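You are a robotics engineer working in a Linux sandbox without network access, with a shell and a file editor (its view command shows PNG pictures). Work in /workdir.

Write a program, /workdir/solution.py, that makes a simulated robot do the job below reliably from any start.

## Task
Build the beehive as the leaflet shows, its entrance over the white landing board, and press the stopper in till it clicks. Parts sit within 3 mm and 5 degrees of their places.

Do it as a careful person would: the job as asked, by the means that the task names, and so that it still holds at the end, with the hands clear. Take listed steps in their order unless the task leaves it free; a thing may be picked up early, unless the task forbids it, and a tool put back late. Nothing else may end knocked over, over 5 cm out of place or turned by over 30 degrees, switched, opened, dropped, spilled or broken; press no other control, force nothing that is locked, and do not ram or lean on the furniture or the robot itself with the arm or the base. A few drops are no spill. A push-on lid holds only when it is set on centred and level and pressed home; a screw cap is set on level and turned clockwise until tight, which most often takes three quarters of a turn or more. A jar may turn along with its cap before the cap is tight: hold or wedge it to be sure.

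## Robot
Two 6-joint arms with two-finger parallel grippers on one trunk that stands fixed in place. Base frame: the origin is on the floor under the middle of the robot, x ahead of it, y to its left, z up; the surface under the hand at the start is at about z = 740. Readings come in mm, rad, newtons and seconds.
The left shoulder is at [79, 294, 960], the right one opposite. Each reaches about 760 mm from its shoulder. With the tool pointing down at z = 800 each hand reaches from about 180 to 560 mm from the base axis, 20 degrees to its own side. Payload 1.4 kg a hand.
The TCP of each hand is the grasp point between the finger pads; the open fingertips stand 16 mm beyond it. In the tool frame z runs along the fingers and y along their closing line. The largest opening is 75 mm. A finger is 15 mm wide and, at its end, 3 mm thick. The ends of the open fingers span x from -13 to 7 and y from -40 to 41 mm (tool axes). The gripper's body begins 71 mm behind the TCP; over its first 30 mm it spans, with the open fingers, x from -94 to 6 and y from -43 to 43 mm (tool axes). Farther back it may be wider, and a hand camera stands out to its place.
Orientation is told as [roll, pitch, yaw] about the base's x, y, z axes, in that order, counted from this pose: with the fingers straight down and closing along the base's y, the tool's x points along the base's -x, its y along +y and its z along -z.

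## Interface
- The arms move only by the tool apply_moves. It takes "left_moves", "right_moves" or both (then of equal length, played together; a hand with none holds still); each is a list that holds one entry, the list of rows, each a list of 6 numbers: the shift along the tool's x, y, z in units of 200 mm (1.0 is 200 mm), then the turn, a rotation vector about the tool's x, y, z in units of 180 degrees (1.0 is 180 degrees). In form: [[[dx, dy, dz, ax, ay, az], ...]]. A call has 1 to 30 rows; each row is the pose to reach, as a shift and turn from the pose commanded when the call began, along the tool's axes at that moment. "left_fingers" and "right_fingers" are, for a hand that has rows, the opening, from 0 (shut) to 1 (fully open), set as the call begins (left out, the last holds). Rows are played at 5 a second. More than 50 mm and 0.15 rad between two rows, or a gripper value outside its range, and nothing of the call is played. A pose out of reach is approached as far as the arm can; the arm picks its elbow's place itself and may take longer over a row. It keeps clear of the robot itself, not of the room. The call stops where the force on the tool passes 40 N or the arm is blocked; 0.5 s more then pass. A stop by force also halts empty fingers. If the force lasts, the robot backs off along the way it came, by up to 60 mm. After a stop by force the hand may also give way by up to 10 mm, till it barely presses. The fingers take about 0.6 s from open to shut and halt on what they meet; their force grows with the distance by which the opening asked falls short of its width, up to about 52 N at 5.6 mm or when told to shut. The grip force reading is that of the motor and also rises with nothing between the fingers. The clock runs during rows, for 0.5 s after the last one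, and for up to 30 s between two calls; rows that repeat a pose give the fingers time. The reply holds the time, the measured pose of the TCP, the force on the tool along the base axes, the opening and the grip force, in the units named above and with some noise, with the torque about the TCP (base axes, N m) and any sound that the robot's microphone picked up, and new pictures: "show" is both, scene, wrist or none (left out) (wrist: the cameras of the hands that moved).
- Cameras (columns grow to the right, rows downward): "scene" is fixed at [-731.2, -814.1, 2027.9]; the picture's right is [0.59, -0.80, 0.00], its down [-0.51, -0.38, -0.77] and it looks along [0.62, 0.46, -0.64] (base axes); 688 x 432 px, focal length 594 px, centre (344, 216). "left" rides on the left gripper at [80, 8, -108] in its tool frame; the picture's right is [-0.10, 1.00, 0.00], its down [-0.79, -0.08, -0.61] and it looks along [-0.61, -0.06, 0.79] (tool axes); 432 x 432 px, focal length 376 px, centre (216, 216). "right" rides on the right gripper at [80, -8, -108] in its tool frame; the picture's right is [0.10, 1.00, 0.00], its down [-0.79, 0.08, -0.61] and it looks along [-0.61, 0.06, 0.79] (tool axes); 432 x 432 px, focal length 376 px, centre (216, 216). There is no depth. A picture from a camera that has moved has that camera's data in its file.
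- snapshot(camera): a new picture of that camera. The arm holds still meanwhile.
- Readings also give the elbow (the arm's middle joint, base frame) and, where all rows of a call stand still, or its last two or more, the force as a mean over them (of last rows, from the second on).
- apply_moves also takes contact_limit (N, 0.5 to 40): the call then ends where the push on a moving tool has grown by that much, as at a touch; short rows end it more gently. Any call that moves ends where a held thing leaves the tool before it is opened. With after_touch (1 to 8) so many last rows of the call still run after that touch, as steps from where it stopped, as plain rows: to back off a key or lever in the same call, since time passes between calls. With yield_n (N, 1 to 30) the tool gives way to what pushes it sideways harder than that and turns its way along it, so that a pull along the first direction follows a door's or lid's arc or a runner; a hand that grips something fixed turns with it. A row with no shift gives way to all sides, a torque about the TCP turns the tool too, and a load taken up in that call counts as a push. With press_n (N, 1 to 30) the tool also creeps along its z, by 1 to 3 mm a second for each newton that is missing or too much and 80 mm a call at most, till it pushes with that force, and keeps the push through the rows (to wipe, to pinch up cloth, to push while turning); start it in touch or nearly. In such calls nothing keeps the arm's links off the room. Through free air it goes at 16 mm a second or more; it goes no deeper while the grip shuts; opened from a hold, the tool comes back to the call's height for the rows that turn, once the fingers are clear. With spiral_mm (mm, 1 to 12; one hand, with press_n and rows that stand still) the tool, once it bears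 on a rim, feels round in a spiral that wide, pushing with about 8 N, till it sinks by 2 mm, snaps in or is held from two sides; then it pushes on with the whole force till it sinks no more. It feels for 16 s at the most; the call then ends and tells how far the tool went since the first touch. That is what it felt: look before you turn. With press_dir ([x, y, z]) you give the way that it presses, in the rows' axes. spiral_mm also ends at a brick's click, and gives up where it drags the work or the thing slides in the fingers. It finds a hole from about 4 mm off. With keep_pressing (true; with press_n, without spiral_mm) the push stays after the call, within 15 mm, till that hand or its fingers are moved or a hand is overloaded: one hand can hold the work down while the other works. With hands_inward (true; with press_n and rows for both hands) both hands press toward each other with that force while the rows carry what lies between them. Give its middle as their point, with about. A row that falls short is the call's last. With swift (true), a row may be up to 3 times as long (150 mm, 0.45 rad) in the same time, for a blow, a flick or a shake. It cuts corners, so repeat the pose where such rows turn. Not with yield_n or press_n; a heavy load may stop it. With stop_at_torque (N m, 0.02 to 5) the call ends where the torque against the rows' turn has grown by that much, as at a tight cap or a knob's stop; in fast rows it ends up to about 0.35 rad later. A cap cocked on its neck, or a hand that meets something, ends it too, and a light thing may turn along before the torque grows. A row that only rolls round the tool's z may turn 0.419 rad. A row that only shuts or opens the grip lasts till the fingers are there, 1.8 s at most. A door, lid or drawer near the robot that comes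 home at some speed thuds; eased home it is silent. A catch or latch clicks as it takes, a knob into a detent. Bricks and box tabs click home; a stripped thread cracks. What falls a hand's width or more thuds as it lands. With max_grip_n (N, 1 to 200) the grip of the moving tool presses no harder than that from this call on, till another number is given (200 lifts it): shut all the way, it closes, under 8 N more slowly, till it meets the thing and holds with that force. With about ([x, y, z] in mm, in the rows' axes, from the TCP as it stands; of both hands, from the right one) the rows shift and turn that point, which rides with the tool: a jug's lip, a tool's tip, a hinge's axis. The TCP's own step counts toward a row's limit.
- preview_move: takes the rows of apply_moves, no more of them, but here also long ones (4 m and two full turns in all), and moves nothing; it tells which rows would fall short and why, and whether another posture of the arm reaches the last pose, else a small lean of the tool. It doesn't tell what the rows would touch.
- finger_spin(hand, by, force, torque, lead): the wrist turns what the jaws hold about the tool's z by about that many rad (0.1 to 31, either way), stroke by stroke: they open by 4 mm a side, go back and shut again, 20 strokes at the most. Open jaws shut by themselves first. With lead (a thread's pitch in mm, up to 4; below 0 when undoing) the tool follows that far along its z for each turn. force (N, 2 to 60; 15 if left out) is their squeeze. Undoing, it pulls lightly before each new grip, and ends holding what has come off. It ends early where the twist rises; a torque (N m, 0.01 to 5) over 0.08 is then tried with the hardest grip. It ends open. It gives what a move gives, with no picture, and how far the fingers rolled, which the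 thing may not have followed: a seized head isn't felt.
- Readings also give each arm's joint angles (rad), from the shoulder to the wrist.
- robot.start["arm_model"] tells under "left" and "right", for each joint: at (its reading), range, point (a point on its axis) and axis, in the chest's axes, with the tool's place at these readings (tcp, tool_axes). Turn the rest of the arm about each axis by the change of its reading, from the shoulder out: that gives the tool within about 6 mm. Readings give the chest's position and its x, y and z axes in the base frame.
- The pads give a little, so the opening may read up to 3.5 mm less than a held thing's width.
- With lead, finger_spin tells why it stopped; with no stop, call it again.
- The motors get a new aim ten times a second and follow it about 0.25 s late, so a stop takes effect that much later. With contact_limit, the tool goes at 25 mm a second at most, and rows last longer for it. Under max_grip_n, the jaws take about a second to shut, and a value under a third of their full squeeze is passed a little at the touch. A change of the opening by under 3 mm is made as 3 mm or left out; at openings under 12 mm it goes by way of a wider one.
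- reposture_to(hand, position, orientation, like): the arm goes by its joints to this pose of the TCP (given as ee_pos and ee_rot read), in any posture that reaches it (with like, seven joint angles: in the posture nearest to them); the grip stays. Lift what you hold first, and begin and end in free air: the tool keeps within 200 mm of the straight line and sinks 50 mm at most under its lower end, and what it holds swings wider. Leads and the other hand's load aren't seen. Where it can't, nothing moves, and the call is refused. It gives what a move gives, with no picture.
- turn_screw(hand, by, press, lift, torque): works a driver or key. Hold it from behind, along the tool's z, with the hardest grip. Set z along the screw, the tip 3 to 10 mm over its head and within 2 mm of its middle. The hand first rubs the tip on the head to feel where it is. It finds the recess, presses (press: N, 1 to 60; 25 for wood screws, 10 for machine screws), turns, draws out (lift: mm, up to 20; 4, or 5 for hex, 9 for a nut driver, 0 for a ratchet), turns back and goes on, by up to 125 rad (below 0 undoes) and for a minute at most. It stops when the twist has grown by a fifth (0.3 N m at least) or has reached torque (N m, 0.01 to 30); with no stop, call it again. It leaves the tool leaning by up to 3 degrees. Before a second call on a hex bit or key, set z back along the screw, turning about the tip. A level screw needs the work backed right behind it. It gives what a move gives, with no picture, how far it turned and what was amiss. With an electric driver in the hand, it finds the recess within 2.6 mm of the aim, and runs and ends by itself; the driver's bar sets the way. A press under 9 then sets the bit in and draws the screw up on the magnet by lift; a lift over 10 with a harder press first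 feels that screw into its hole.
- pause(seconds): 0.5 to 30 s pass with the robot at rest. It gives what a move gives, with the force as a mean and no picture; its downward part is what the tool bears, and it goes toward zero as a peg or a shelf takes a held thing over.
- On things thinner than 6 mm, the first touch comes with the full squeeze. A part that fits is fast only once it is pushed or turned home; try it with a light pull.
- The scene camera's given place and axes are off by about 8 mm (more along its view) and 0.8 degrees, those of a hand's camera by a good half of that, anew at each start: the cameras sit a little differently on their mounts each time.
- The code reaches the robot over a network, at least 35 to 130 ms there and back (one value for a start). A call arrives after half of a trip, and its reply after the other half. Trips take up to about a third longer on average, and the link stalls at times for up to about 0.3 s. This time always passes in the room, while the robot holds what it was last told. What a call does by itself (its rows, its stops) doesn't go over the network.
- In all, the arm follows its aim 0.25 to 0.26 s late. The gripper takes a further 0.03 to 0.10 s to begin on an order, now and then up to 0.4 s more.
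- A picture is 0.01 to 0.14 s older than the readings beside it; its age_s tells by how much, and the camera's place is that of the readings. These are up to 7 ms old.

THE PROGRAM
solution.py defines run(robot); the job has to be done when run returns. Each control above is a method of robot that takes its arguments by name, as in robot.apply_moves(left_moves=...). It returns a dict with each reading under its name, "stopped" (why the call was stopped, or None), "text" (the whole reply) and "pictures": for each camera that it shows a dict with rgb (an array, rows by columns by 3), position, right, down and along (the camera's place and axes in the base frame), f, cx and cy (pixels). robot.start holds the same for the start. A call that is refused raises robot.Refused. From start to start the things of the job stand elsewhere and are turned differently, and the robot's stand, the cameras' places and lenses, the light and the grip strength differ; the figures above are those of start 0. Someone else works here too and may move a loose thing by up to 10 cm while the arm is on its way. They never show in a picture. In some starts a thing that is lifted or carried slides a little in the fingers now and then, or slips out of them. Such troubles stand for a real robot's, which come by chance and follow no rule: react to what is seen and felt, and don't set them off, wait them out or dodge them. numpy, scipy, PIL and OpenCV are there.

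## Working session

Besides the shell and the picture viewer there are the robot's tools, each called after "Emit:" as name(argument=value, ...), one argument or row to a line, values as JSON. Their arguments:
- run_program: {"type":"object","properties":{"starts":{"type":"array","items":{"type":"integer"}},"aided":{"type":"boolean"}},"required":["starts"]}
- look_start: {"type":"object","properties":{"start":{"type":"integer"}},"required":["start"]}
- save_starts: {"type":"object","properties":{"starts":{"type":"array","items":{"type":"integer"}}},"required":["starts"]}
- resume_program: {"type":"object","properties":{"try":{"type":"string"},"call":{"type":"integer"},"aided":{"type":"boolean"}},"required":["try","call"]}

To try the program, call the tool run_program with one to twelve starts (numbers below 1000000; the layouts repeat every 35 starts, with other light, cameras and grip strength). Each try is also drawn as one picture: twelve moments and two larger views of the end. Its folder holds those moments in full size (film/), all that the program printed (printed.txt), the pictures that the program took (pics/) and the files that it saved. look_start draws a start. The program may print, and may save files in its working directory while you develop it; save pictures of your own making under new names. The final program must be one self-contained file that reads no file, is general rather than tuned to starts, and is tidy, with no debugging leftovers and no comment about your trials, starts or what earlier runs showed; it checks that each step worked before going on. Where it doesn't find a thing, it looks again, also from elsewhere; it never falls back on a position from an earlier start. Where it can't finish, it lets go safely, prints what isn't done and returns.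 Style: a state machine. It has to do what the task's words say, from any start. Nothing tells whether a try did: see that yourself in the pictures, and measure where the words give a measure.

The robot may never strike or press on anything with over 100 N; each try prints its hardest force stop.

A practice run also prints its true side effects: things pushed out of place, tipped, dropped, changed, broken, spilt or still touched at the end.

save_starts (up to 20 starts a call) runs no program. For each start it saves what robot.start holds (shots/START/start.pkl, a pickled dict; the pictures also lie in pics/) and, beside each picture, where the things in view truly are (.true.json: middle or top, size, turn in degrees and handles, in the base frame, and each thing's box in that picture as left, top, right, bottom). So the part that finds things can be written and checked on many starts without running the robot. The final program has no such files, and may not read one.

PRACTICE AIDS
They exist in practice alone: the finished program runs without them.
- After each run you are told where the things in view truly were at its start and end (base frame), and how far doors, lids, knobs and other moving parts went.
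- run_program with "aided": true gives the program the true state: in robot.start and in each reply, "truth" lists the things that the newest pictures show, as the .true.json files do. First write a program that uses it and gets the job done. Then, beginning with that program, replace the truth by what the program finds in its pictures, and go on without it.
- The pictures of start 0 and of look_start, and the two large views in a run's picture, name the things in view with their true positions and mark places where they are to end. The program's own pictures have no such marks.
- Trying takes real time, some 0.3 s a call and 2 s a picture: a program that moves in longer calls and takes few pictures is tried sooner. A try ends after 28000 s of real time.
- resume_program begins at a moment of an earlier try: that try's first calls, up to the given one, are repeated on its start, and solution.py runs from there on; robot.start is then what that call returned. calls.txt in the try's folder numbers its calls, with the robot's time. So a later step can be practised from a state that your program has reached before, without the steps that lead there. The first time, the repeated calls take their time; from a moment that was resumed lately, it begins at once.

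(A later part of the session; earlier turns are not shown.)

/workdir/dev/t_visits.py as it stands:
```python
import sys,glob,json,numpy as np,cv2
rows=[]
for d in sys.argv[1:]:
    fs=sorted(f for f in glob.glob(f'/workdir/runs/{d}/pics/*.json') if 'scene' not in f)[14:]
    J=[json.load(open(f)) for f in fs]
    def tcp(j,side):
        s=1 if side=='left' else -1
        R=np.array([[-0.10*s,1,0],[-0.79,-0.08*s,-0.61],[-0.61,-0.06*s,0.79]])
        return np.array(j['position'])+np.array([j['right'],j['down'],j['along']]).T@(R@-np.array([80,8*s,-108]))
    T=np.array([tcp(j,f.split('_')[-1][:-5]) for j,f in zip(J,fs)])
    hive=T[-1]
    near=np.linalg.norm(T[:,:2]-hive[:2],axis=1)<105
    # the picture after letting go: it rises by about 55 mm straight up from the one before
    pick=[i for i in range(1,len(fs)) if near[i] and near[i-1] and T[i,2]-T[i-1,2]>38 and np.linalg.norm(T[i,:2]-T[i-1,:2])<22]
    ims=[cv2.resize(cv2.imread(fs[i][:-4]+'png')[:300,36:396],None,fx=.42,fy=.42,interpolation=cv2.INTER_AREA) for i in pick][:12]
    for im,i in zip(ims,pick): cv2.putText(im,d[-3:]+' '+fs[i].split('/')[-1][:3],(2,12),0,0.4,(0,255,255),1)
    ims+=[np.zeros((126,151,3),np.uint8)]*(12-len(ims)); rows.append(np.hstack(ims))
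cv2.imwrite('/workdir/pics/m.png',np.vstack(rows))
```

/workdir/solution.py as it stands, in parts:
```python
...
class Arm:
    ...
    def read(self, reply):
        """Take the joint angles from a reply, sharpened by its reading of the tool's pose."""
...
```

View /workdir/pics/m.png

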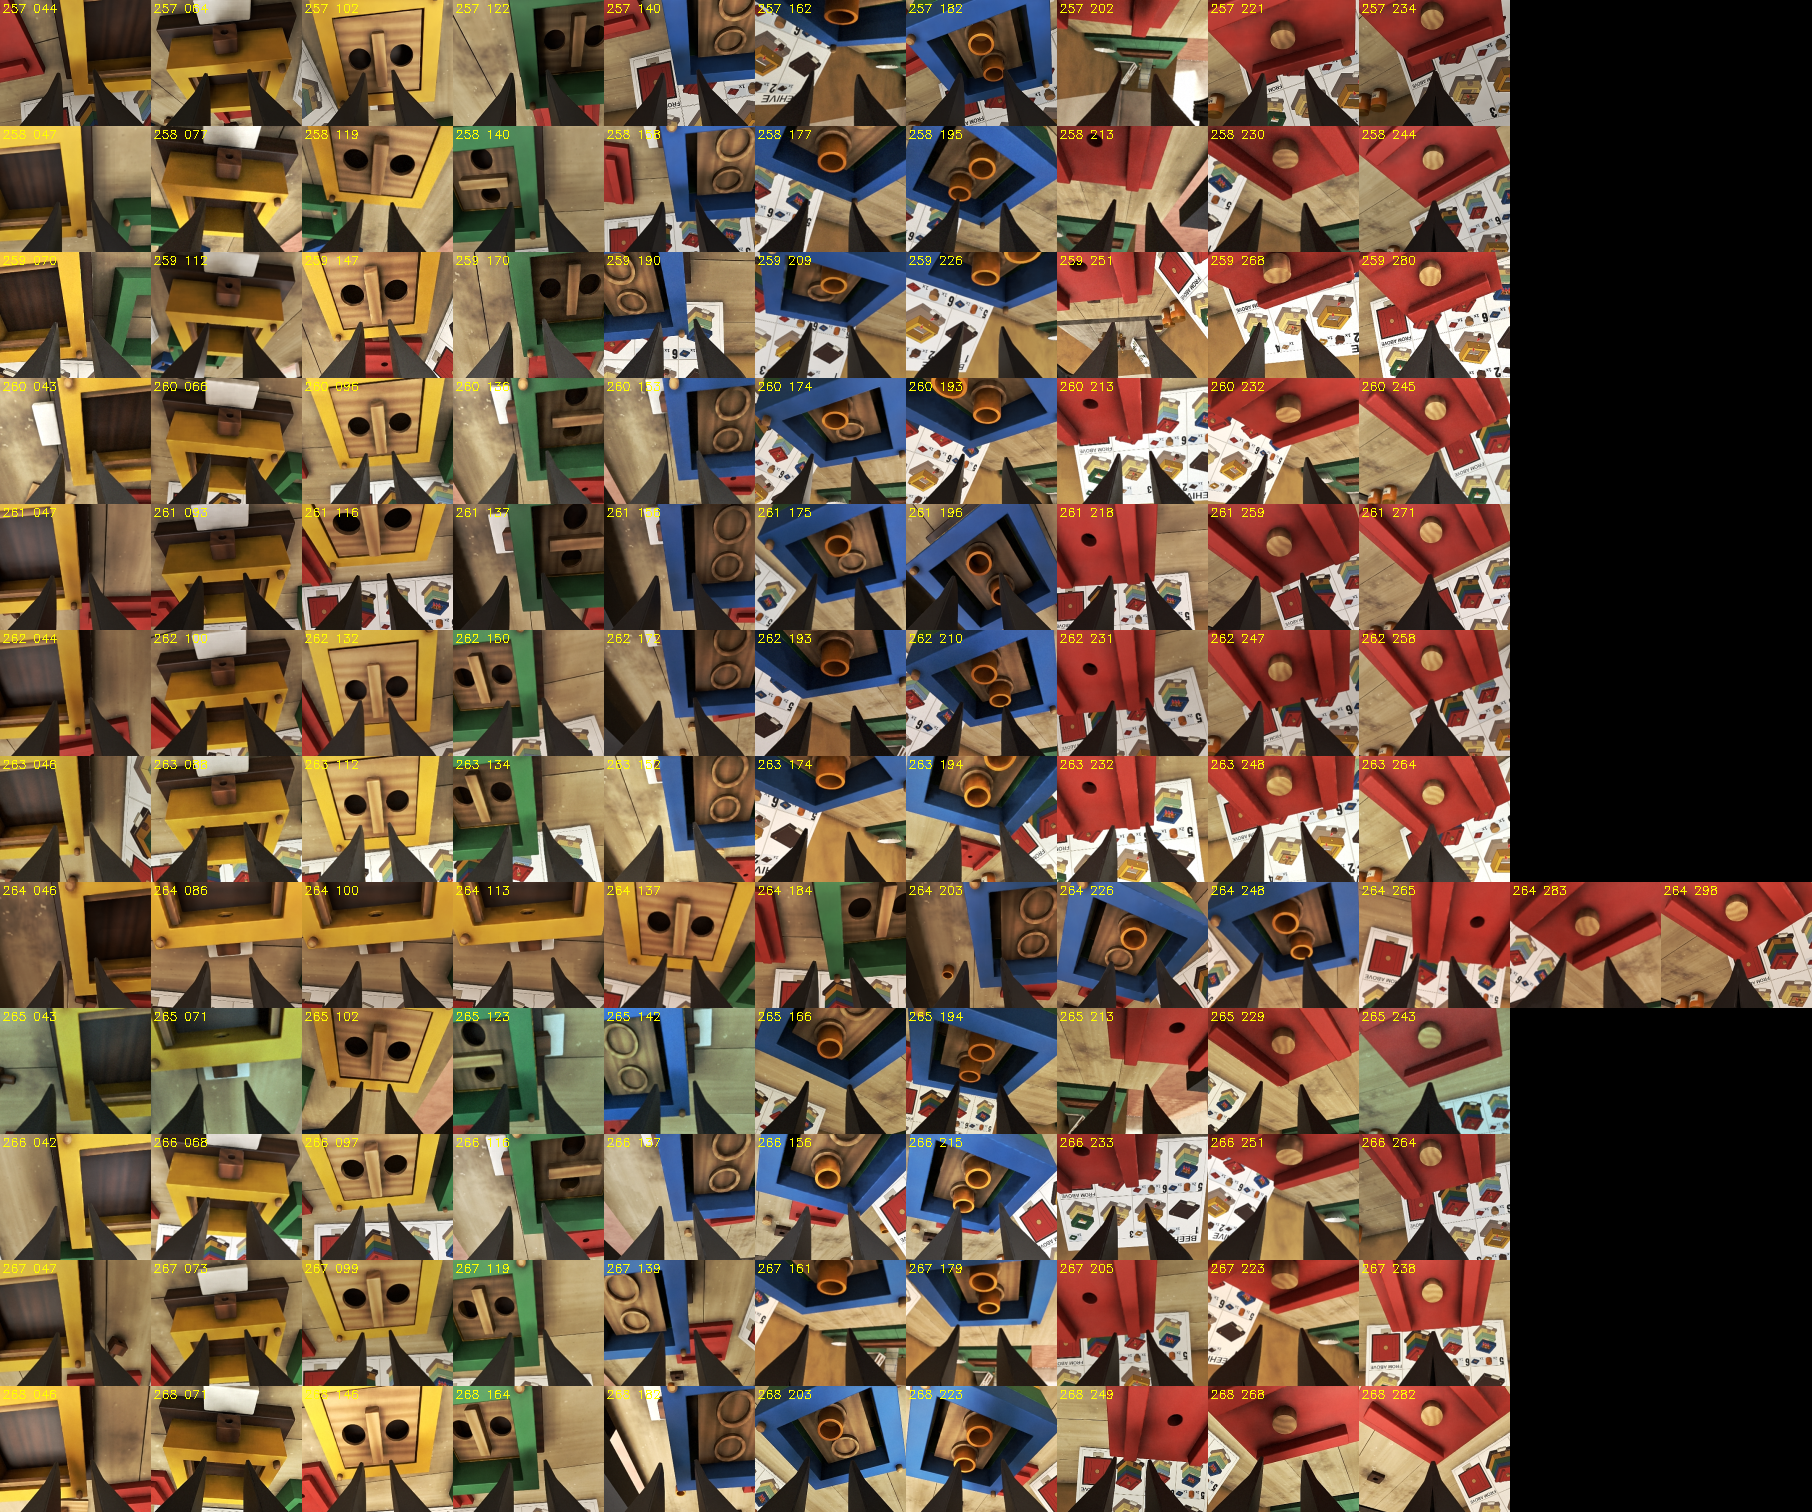

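Emit:
run_program(
  starts=[269,270,271,272,273,274,275,276,277,278,279],
  aided=false,
)

```text
start 269: the program ran to its end; ended at 655 s after 251 calls; force stops 0; side effects: none; picture: runs/064_start269/film.png
truly, at the start (base frame, mm): hive floor middle [501.0, 82.0, 759.0], turned -180.0 degrees; yellow nest box middle [440.0, 270.0, 770.0], turned -90.0 degrees; entrance spout middle [302.0, -170.0, 753.0], turned 69.0 degrees; brood divider middle [465.0, -216.0, 752.0], turned 174.0 degrees; green brood box middle [616.0, 277.0, 770.0], turned 89.0 degrees; blue honey box middle [447.0, 456.0, 763.0], turned -113.0 degrees; feeder cup middle [495.0, -106.0, 753.0], turned -172.0 degrees; feeder cup middle [656.0, 62.0, 753.0], turned -73.0 degrees; red hive roof middle [623.0, -138.0, 758.0], turned -81.0 degrees; vent stopper middle [367.0, -319.0, 753.0], turned -32.0 degrees; stopper holder middle [520.0, -345.0, 748.0], turned -90.0 degrees
truly, at the end (base frame, mm): hive floor middle [501.0, 82.0, 759.0], turned -180.0 degrees; yellow nest box middle [500.0, 67.0, 798.0], turned -180.0 degrees; entrance spout middle [500.0, 138.0, 791.0], turned -180.0 degrees; green brood box middle [500.0, 66.0, 848.0], turned 1.0 degrees; blue honey box middle [500.0, 66.0, 891.0], turned -179.0 degrees; red hive roof middle [500.0, 66.0, 922.0], turned 1.0 degrees; vent stopper middle [500.0, 66.0, 924.0], turned 17.0 degrees; stopper holder middle [520.0, -345.0, 748.0], turned -90.0 degrees
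184 s: the yellow nest box is in its place.
265 s: the entrance spout is in its place.
325 s: the brood divider is in its place.
382 s: the green brood box is in its place.
469 s: the blue honey box is in its place.
505 s: the feeder cup is in its place.
538 s: the feeder cup is in its place.
583 s: the red hive roof is in its place.
624 s: the vent stopper is in its place.

start 270: the program ran to its end; ended at 546 s after 230 calls; force stops 0; side effects: none; picture: runs/064_start270/film.png
truly, at the start (base frame, mm): hive floor middle [377.0, 63.0, 759.0], turned -90.0 degrees; yellow nest box middle [297.0, 280.0, 770.0], turned -77.0 degrees; entrance spout middle [684.0, -237.0, 753.0], turned 152.0 degrees; brood divider middle [314.0, -266.0, 752.0], turned 73.0 degrees; green brood box middle [474.0, 336.0, 770.0], turned -93.0 degrees; blue honey box middle [468.0, 558.0, 763.0], turned 39.0 degrees; feeder cup middle [546.0, -15.0, 753.0], turned -121.0 degrees; feeder cup middle [578.0, -326.0, 753.0], turned 20.0 degrees; red hive roof middle [495.0, -189.0, 758.0], turned -93.0 degrees; vent stopper middle [484.0, -368.0, 753.0], turned -158.0 degrees; stopper holder middle [420.0, -345.0, 748.0], turned -90.0 degrees; leaflet middle [718.0, 97.0, 873.0], turned -88.0 degrees
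truly, at the end (base frame, mm): hive floor middle [377.0, 63.0, 759.0], turned -90.0 degrees; yellow nest box middle [392.0, 63.0, 798.0], turned -90.0 degrees; entrance spout middle [321.0, 63.0, 791.0], turned -90.0 degrees; green brood box middle [392.0, 63.0, 848.0], turned -90.0 degrees; blue honey box middle [392.0, 62.0, 891.0], turned -90.0 degrees; red hive roof middle [391.0, 62.0, 922.0], turned -90.0 degrees; vent stopper middle [391.0, 62.0, 924.0], turned -110.0 degrees; stopper holder middle [420.0, -345.0, 748.0], turned -90.0 degrees
77 s: the yellow nest box is in its place.
214 s: the entrance spout is in its place.
265 s: the brood divider is in its place.
305 s: the green brood box is in its place.
351 s: the blue honey box is in its place.
394 s: the feeder cup is in its place.
430 s: the feeder cup is in its place.
469 s: the red hive roof is in its place.
512 s: the vent stopper is in its place.

start 271: the program ran to its end; ended at 600 s after 244 calls; force stops 0; side effects: none; picture: runs/064_start271/film.png
truly, at the start (base frame, mm): hive floor middle [385.0, 60.0, 759.0], turned 169.0 degrees; yellow nest box middle [350.0, 310.0, 770.0], turned 128.0 degrees; entrance spout middle [693.0, -192.0, 753.0], turned 60.0 degrees; brood divider middle [495.0, -178.0, 752.0], turned 143.0 degrees; green brood box middle [555.0, 304.0, 770.0], turned -87.0 degrees; blue honey box middle [598.0, 548.0, 763.0], turned -58.0 degrees; feeder cup middle [566.0, -328.0, 753.0], turned -91.0 degrees; feeder cup middle [318.0, -239.0, 753.0], turned -42.0 degrees; red hive roof middle [623.0, -457.0, 758.0], turned 160.0 degrees; vent stopper middle [362.0, -420.0, 753.0], turned 62.0 degrees; stopper holder middle [470.0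, -345.0, 748.0], turned -90.0 degrees
truly, at the end (base frame, mm): hive floor middle [385.0, 60.0, 759.0], turned 169.0 degrees; yellow nest box middle [382.0, 45.0, 798.0], turned 169.0 degrees; green brood box middle [382.0, 44.0, 848.0], turned 169.0 degrees; red hive roof middle [381.0, 44.0, 922.0], turned -11.0 degrees; vent stopper middle [381.0, 44.0, 924.0], turned 127.0 degrees; stopper holder middle [470.0, -345.0, 748.0], turned -90.0 degrees
92 s: the yellow nest box is in its place.
185 s: the entrance spout is in its place.
241 s: the brood divider is in its place.
284 s: the green brood box is in its place.
334 s: the blue honey box is in its place.
373 s: the feeder cup is in its place.
416 s: the feeder cup is in its place.
516 s: the red hive roof is in its place.
567 s: the vent stopper is in its place.

start 272: the program ran to its end; ended at 527 s after 212 calls; force stops 0; side effects: none; picture: runs/064_start272/film.png
truly, at the start (base frame, mm): hive floor middle [429.0, 120.0, 759.0], turned -108.0 degrees; yellow nest box middle [405.0, 321.0, 770.0], turned -180.0 degrees; entrance spout middle [474.0, -429.0, 753.0], turned 109.0 degrees; brood divider middle [324.0, -285.0, 752.0], turned -177.0 degrees; green brood box middle [594.0, 328.0, 770.0], turned -95.0 degrees; blue honey box middle [337.0, 557.0, 763.0], turned 94.0 degrees; feeder cup middle [330.0, -26.0, 753.0], turned 125.0 degrees; feeder cup middle [538.0, -258.0, 753.0], turned -80.0 degrees; red hive roof middle [549.0, -107.0, 758.0], turned 92.0 degrees; vent stopper middle [607.0, -375.0, 753.0], turned 88.0 degrees; stopper holder middle [470.0, -295.0, 748.0], turned -90.0 degrees
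truly, at the end (base frame, mm): hive floor middle [429.0, 120.0, 759.0], turned -108.0 degrees; yellow nest box middle [443.0, 115.0, 798.0], turned -108.0 degrees; entrance spout middle [375.0, 137.0, 791.0], turned -108.0 degrees; green brood box middle [442.0, 115.0, 848.0], turned -108.0 degrees; blue honey box middle [442.0, 115.0, 891.0], turned 73.0 degrees; red hive roof middle [441.0, 115.0, 922.0], turned 73.0 degrees; vent stopper middle [441.0, 115.0, 924.0], turned 134.0 degrees; stopper holder middle [470.0, -295.0, 748.0], turned -90.0 degrees
97 s: the yellow nest box is in its place.
182 s: the entrance spout is in its place.
234 s: the brood divider is in its place.
271 s: the green brood box is in its place.
312 s: the blue honey box is in its place.
353 s: the feeder cup is in its place.
397 s: the feeder cup is in its place.
438 s: the red hive roof is in its place.
496 s: the vent stopper is in its place.

start 273: the program ran to its end; ended at 521 s after 217 calls; force stops 0; side effects: none; picture: runs/064_start273/film.png
truly, at the start (base frame, mm): hive floor middle [276.0, 97.0, 759.0], turned -180.0 degrees; yellow nest box middle [339.0, 334.0, 770.0], turned 73.0 degrees; entrance spout middle [233.0, -233.0, 753.0], turned -69.0 degrees; brood divider middle [294.0, -103.0, 752.0], turned 112.0 degrees; green brood box middle [519.0, 321.0, 770.0], turned -87.0 degrees; blue honey box middle [371.0, 542.0, 763.0], turned 12.0 degrees; feeder cup middle [630.0, -304.0, 753.0], turned 174.0 degrees; feeder cup middle [463.0, -371.0, 753.0], turned 79.0 degrees; red hive roof middle [510.0, -83.0, 758.0], turned -90.0 degrees; vent stopper middle [456.0, 66.0, 753.0], turned 178.0 degrees; stopper holder middle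 [420.0, -295.0, 748.0], turned -90.0 degrees; leaflet middle [725.0, 96.0, 873.0], turned -95.0 degrees
truly, at the end (base frame, mm): hive floor middle [276.0, 97.0, 759.0], turned -180.0 degrees; yellow nest box middle [276.0, 82.0, 798.0], turned -180.0 degrees; green brood box middle [276.0, 82.0, 848.0], turned -180.0 degrees; blue honey box middle [275.0, 81.0, 891.0], turned 0.0 degrees; red hive roof middle [275.0, 81.0, 922.0], turned 0.0 degrees; vent stopper middle [275.0, 81.0, 924.0], turned -169.0 degrees; stopper holder middle [420.0, -295.0, 748.0], turned -90.0 degrees
96 s: the yellow nest box is in its place.
184 s: the entrance spout is in its place.
233 s: the brood divider is in its place.
282 s: the green brood box is in its place.
327 s: the blue honey box is in its place.
365 s: the feeder cup is in its place.
411 s: the feeder cup is in its place.
458 s: the red hive roof is in its place.
517 s: the vent stopper is in its place.

start 274: the program ran to its end; ended at 533 s after 221 calls; force stops 0; side effects: none; picture: runs/064_start274/film.png
truly, at the start (base frame, mm): hive floor middle [455.0, 105.0, 759.0], turned -85.0 degrees; yellow nest box middle [294.0, 323.0, 770.0], turned 178.0 degrees; entrance spout middle [651.0, -240.0, 753.0], turned 13.0 degrees; brood divider middle [332.0, -62.0, 752.0], turned 8.0 degrees; green brood box middle [463.0, 347.0, 770.0], turned -100.0 degrees; blue honey box middle [403.0, 564.0, 763.0], turned 132.0 degrees; feeder cup middle [244.0, -154.0, 753.0], turned 159.0 degrees; feeder cup middle [538.0, -373.0, 753.0], turned -169.0 degrees; red hive roof middle [500.0, -132.0, 758.0], turned -89.0 degrees; vent stopper middle [519.0, -262.0, 753.0], turned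 -115.0 degrees; stopper holder middle [420.0, -295.0, 748.0], turned -90.0 degrees
truly, at the end (base frame, mm): hive floor middle [455.0, 105.0, 759.0], turned -85.0 degrees; yellow nest box middle [469.0, 106.0, 798.0], turned -85.0 degrees; entrance spout middle [398.0, 99.0, 791.0], turned -85.0 degrees; green brood box middle [469.0, 106.0, 848.0], turned -85.0 degrees; blue honey box middle [469.0, 105.0, 891.0], turned 95.0 degrees; red hive roof middle [468.0, 105.0, 922.0], turned -85.0 degrees; vent stopper middle [468.0, 105.0, 924.0], turned -64.0 degrees; stopper holder middle [420.0, -295.0, 748.0], turned -90.0 degrees
89 s: the yellow nest box is in its place.
176 s: the entrance spout is in its place.
237 s: the brood divider is in its place.
273 s: the green brood box is in its place.
318 s: the blue honey box is in its place.
367 s: the feeder cup is in its place.
415 s: the feeder cup is in its place.
456 s: the red hive roof is in its place.
502 s: the vent stopper is in its place.

start 275: the program ran to its end; ended at 557 s after 228 calls; force stops 0; side effects: none; picture: runs/064_start275/film.png
truly, at the start (base frame, mm): hive floor middle [442.0, 160.0, 759.0], turned -99.0 degrees; yellow nest box middle [331.0, 413.0, 770.0], turned 92.0 degrees; entrance spout middle [376.0, -370.0, 753.0], turned -2.0 degrees; brood divider middle [270.0, -45.0, 752.0], turned -76.0 degrees; green brood box middle [528.0, 363.0, 770.0], turned -89.0 degrees; blue honey box middle [365.0, 622.0, 763.0], turned 22.0 degrees; feeder cup middle [451.0, -171.0, 753.0], turned 123.0 degrees; feeder cup middle [369.0, -35.0, 753.0], turned -97.0 degrees; red hive roof middle [505.0, -35.0, 758.0], turned -90.0 degrees; vent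 stopper middle [309.0, -257.0, 753.0], turned 118.0 degrees; stopper holder middle [420.0, -245.0, 748.0], turned -90.0 degrees
truly, at the end (base frame, mm): hive floor middle [442.0, 160.0, 759.0], turned -99.0 degrees; yellow nest box middle [457.0, 158.0, 798.0], turned -99.0 degrees; entrance spout middle [386.0, 169.0, 791.0], turned -99.0 degrees; green brood box middle [457.0, 158.0, 848.0], turned -98.0 degrees; blue honey box middle [456.0, 158.0, 891.0], turned -98.0 degrees; red hive roof middle [456.0, 158.0, 922.0], turned -98.0 degrees; vent stopper middle [456.0, 158.0, 924.0], turned 159.0 degrees; stopper holder middle [420.0, -245.0, 748.0], turned -90.0 degrees
142 s: the yellow nest box is in its place.
235 s: the entrance spout is in its place.
277 s: the brood divider is in its place.
337 s: the green brood box is in its place.
375 s: the blue honey box is in its place.
416 s: the feeder cup is in its place.
450 s: the feeder cup is in its place.
489 s: the red hive roof is in its place.
553 s: the vent stopper is in its place.

start 276: the program ran to its end; ended at 477 s after 203 calls; force stops 0; side effects: none; picture: runs/064_start276/film.png
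truly, at the start (base frame, mm): hive floor middle [453.0, 71.0, 759.0], turned -96.0 degrees; yellow nest box middle [360.0, 308.0, 770.0], turned -98.0 degrees; entrance spout middle [379.0, -388.0, 753.0], turned 100.0 degrees; brood divider middle [353.0, -242.0, 752.0], turned -27.0 degrees; green brood box middle [569.0, 297.0, 770.0], turned -89.0 degrees; blue honey box middle [499.0, 523.0, 763.0], turned 119.0 degrees; feeder cup middle [487.0, -445.0, 753.0], turned -129.0 degrees; feeder cup middle [541.0, -304.0, 753.0], turned 25.0 degrees; red hive roof middle [533.0, -137.0, 758.0], turned -101.0 degrees; vent stopper middle [580.0, -403.0, 753.0], turned 28.0 degrees; stopper holder middle [470.0, -345.0, 748.0], turned -90.0 degrees
truly, at the end (base frame, mm): hive floor middle [454.0, 71.0, 759.0], turned -96.0 degrees; yellow nest box middle [468.0, 69.0, 798.0], turned -96.0 degrees; entrance spout middle [397.0, 77.0, 791.0], turned -96.0 degrees; green brood box middle [468.0, 69.0, 848.0], turned -96.0 degrees; blue honey box middle [467.0, 68.0, 891.0], turned 84.0 degrees; red hive roof middle [468.0, 68.0, 922.0], turned -96.0 degrees; vent stopper middle [468.0, 68.0, 924.0], turned 84.0 degrees; stopper holder middle [470.0, -345.0, 748.0], turned -90.0 degrees
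82 s: the yellow nest box is in its place.
174 s: the entrance spout is in its place.
214 s: the brood divider is in its place.
256 s: the green brood box is in its place.
294 s: the blue honey box is in its place.
334 s: the feeder cup is in its place.
369 s: the feeder cup is in its place.
408 s: the red hive roof is in its place.
449 s: the vent stopper is in its place.

start 277: the program ran to its end; ended at 506 s after 213 calls; force stops 0; side effects: none; picture: runs/064_start277/film.png
truly, at the start (base frame, mm): hive floor middle [352.0, 67.0, 759.0], turned 176.0 degrees; yellow nest box middle [328.0, 286.0, 770.0], turned -108.0 degrees; entrance spout middle [254.0, -137.0, 753.0], turned -94.0 degrees; brood divider middle [323.0, -350.0, 752.0], turned -96.0 degrees; green brood box middle [519.0, 279.0, 770.0], turned -95.0 degrees; blue honey box middle [330.0, 492.0, 763.0], turned -13.0 degrees; feeder cup middle [618.0, -315.0, 753.0], turned 57.0 degrees; feeder cup middle [354.0, -232.0, 753.0], turned -29.0 degrees; red hive roof middle [510.0, -153.0, 758.0], turned -90.0 degrees; vent stopper middle [356.0, -98.0, 753.0], turned -179.0 degrees; stopper holder middle [420.0, -345.0, 748.0], turned -90.0 degrees; leaflet middle [728.0, 8.0, 873.0], turned -92.0 degrees
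truly, at the end (base frame, mm): hive floor middle [352.0, 67.0, 759.0], turned 176.0 degrees; yellow nest box middle [350.0, 51.0, 798.0], turned 176.0 degrees; entrance spout middle [356.0, 123.0, 791.0], turned 175.0 degrees; green brood box middle [350.0, 51.0, 848.0], turned 176.0 degrees; blue honey box middle [350.0, 51.0, 891.0], turned -5.0 degrees; red hive roof middle [350.0, 51.0, 922.0], turned -4.0 degrees; vent stopper middle [350.0, 51.0, 924.0], turned 178.0 degrees; stopper holder middle [420.0, -345.0, 748.0], turned -90.0 degrees
85 s: the yellow nest box is in its place.
155 s: the entrance spout is in its place.
228 s: the brood divider is in its place.
274 s: the green brood box is in its place.
318 s: the blue honey box is in its place.
356 s: the feeder cup is in its place.
398 s: the feeder cup is in its place.
435 s: the red hive roof is in its place.
501 s: the vent stopper is in its place.

start 278: the program ran to its end; ended at 482 s after 206 calls; force stops 0; side effects: none; picture: runs/064_start278/film.png
truly, at the start (base frame, mm): hive floor middle [367.0, 71.0, 759.0], turned -93.0 degrees; yellow nest box middle [244.0, 272.0, 770.0], turned -102.0 degrees; entrance spout middle [333.0, -487.0, 753.0], turned -145.0 degrees; brood divider middle [242.0, -95.0, 752.0], turned 173.0 degrees; green brood box middle [463.0, 265.0, 770.0], turned -85.0 degrees; blue honey box middle [408.0, 500.0, 763.0], turned 13.0 degrees; feeder cup middle [472.0, -285.0, 753.0], turned 67.0 degrees; red hive roof middle [450.0, -147.0, 758.0], turned -12.0 degrees; vent stopper middle [282.0, -266.0, 753.0], turned -51.0 degrees; stopper holder middle [370.0, -345.0, 748.0], turned -90.0 degrees
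truly, at the end (base frame, mm): hive floor middle [367.0, 71.0, 759.0], turned -93.0 degrees; yellow nest box middle [383.0, 70.0, 798.0], turned -93.0 degrees; entrance spout middle [311.0, 74.0, 791.0], turned -93.0 degrees; green brood box middle [383.0, 70.0, 848.0], turned -94.0 degrees; blue honey box middle [382.0, 70.0, 891.0], turned -94.0 degrees; red hive roof middle [382.0, 69.0, 922.0], turned -94.0 degrees; vent stopper middle [382.0, 69.0, 924.0], turned -58.0 degrees; stopper holder middle [370.0, -345.0, 748.0], turned -90.0 degrees
91 s: the yellow nest box is in its place.
131 s: the entrance spout is in its place.
183 s: the brood divider is in its place.
218 s: the green brood box is in its place.
257 s: the blue honey box is in its place.
294 s: the feeder cup is in its place.
362 s: the feeder cup is in its place.
417 s: the red hive roof is in its place.
456 s: the vent stopper is in its place.

start 279: the program ran to its end; ended at 533 s after 218 calls; force stops 0; side effects: none; picture: runs/064_start279/film.png
truly, at the start (base frame, mm): hive floor middle [391.0, 181.0, 759.0], turned 93.0 degrees; yellow nest box middle [327.0, 456.0, 770.0], turned -69.0 degrees; entrance spout middle [479.0, -158.0, 753.0], turned -36.0 degrees; brood divider middle [333.0, -183.0, 752.0], turned -118.0 degrees; green brood box middle [557.0, 391.0, 770.0], turned 27.0 degrees; blue honey box middle [402.0, 652.0, 763.0], turned 101.0 degrees; feeder cup middle [405.0, -57.0, 753.0], turned -87.0 degrees; feeder cup middle [461.0, -314.0, 753.0], turned 67.0 degrees; red hive roof middle [584.0, -34.0, 758.0], turned -96.0 degrees; vent stopper middle [562.0, -315.0, 753.0], turned -74.0 degrees; stopper holder middle [470.0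, -245.0, 748.0], turned -90.0 degrees
truly, at the end (base frame, mm): hive floor middle [391.0, 181.0, 759.0], turned 93.0 degrees; yellow nest box middle [376.0, 180.0, 798.0], turned 93.0 degrees; green brood box middle [375.0, 180.0, 848.0], turned 93.0 degrees; blue honey box middle [375.0, 179.0, 891.0], turned -87.0 degrees; red hive roof middle [374.0, 179.0, 922.0], turned -87.0 degrees; vent stopper middle [374.0, 179.0, 924.0], turned -5.0 degrees; stopper holder middle [470.0, -245.0, 748.0], turned -90.0 degrees
113 s: the yellow nest box is in its place.
198 s: the entrance spout is in its place.
247 s: the brood divider is in its place.
283 s: the green brood box is in its place.
336 s: the blue honey box is in its place.
375 s: the feeder cup is in its place.
418 s: the feeder cup is in its place.
455 s: the red hive roof is in its place.
508 s: the vent stopper is in its place.
```

```bash
cd /workdir; python3 dev/t_visits.py $(cd runs; ls -d 064_*)
```

```text
(no output)
```

View /workdir/pics/m.png

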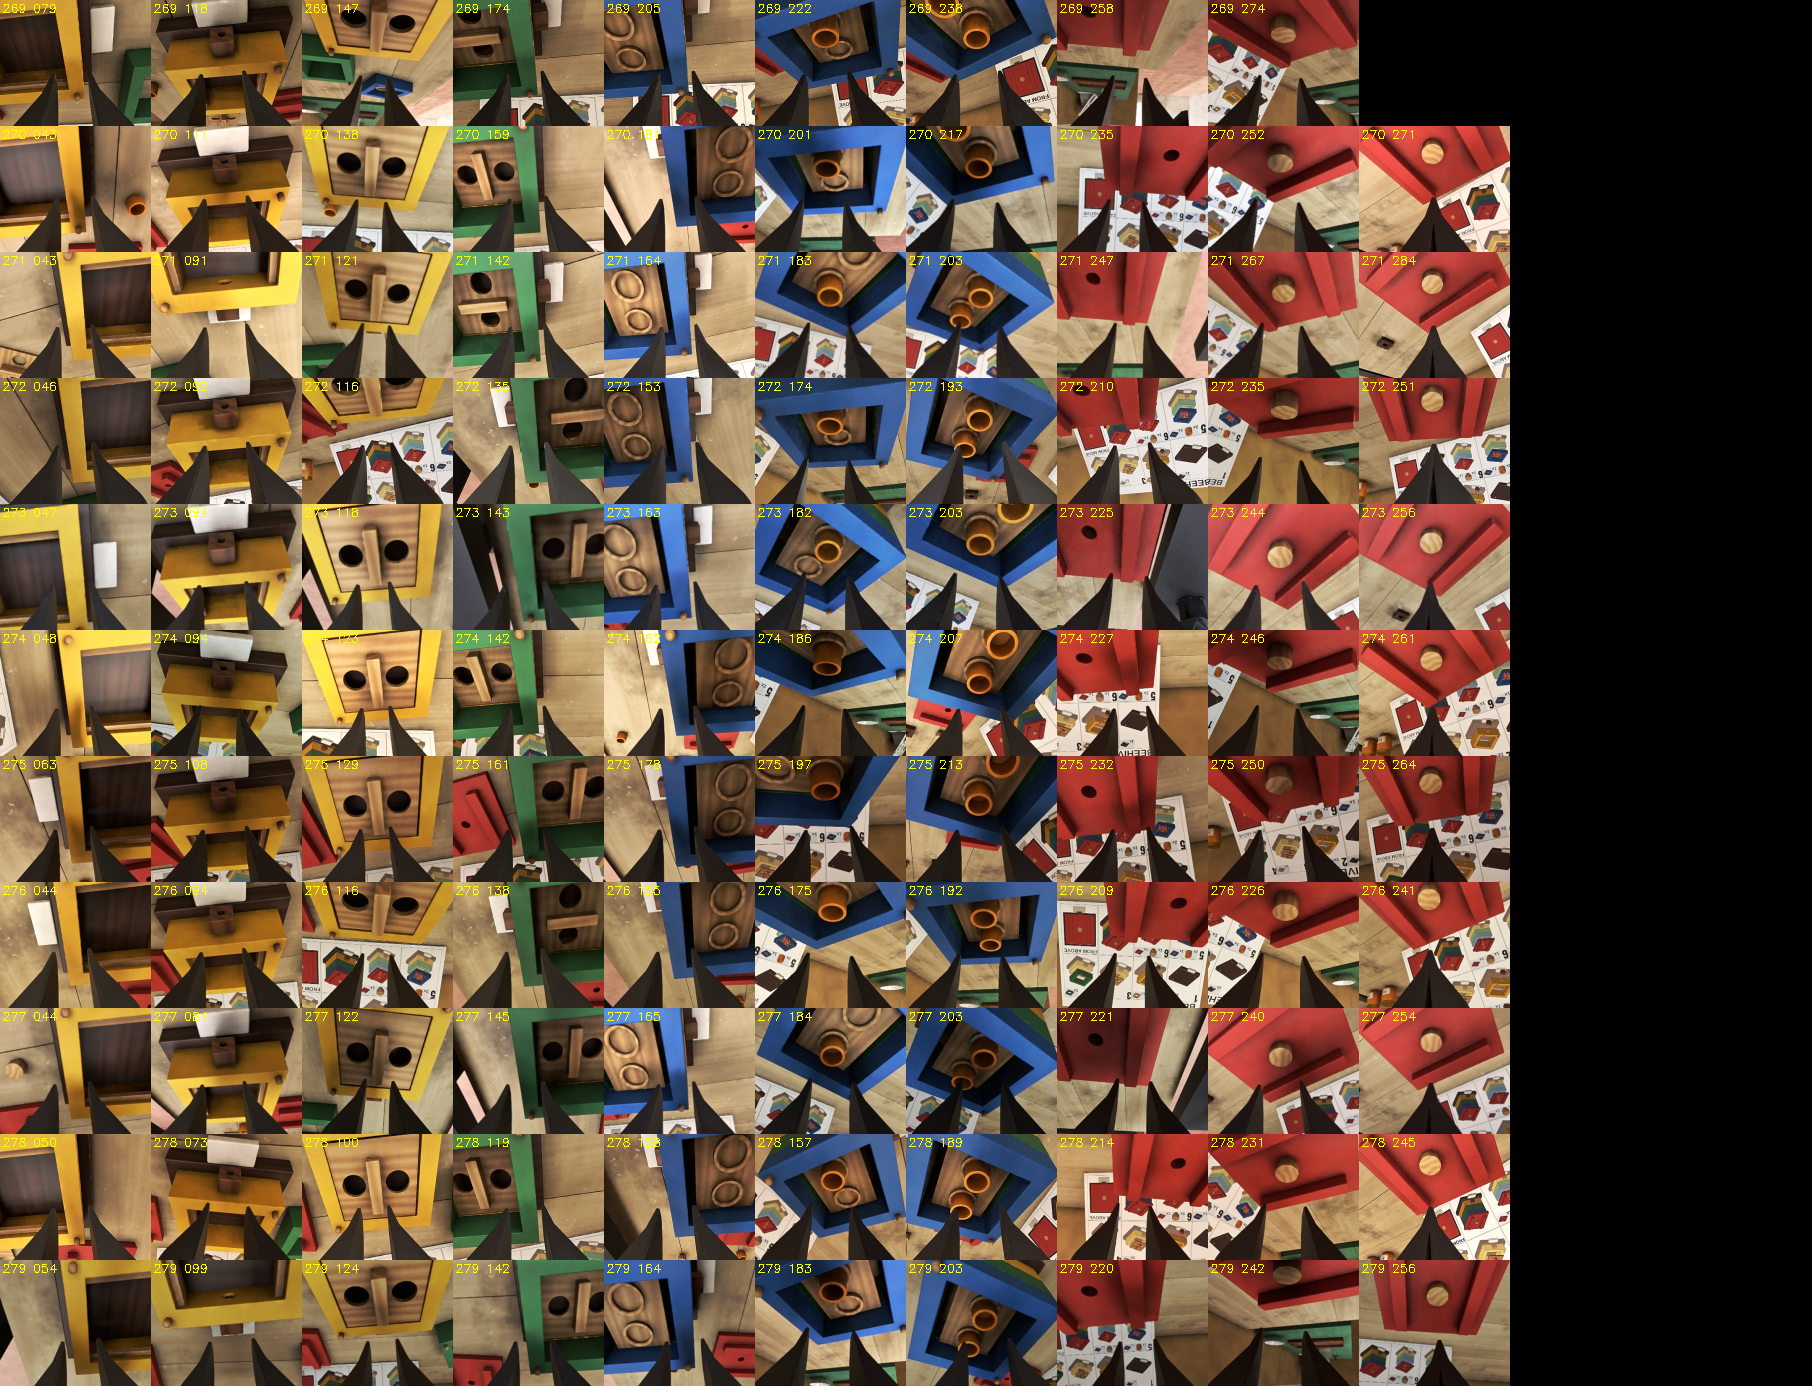

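```bash
cd /workdir; cat > dev/t_span.py <<'E'
import sys,glob,numpy as np,cv2
rows=[]
for a in sys.argv[1:]:
    d,lo,hi=a.split(':')
    fs=[f for f in sorted(glob.glob(f'/workdir/runs/{d}/pics/*.png')) if int(lo)<int(f.split('/')[-1][:3])<=int(hi)]
    ims=[cv2.resize(cv2.imread(f)[:380],(120,106),interpolation=cv2.INTER_AREA) for f in fs]
    for im,f in zip(ims,fs): cv2.putText(im,d[-3:]+' '+f.split('/')[-1][:5],(2,11),0,0.38,(0,255,255),1)
    while len(ims)%15: ims.append(np.zeros((106,120,3),np.uint8))
    rows+=[np.hstack(ims[i:i+15]) for i in range(0,len(ims),15)]
cv2.imwrite('/workdir/pics/m.png',np.vstack(rows))
E
python3 dev/t_span.py 060_start250:122:159 063_start261:218:259 064_start270:43:111 064_start269:20:79 063_start268:71:146 063_start264:137:184 063_start260:96:136 060_start254:112:155
```

```text
(no output)
```

View /workdir/pics/m.png

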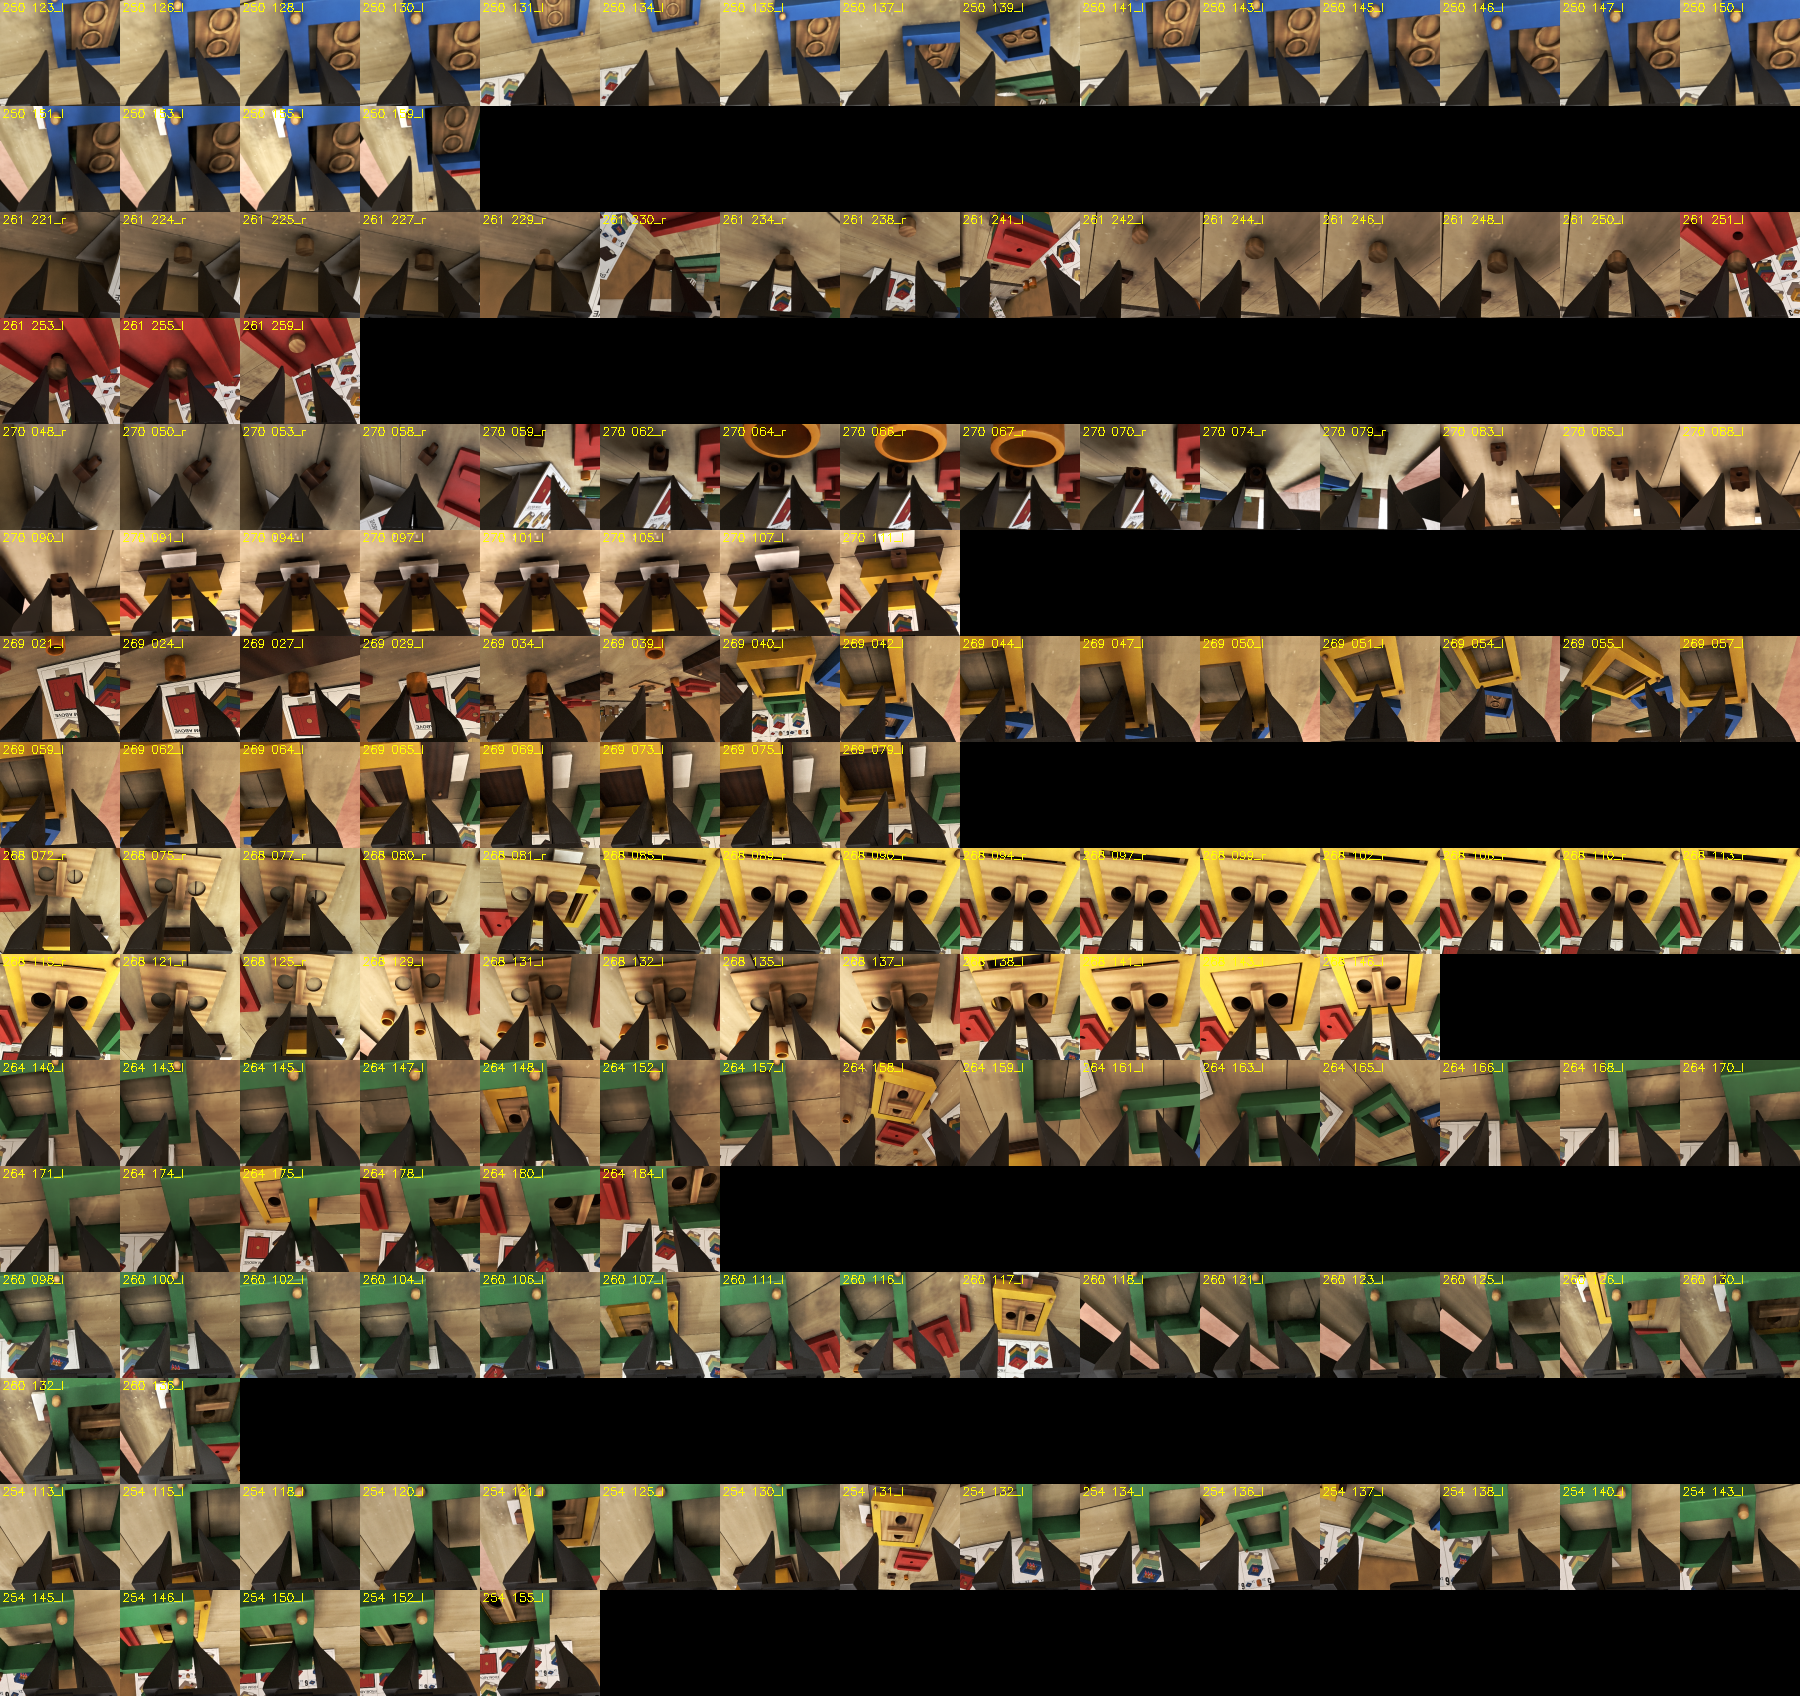

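```bash
cd /workdir && md5sum solution.py dev/sol_060.py && python3 -c "import ast;ast.parse(open('solution.py').read());print('parses')" && grep -nE "open\(|pickle|truth|imwrite|np\.load|np\.save" solution.py | head; wc -l solution.py
```

```text
97f3e78989e1a93ae524dcfd2acf8426  solution.py
97f3e78989e1a93ae524dcfd2acf8426  dev/sol_060.py
parses
2330 solution.py
```

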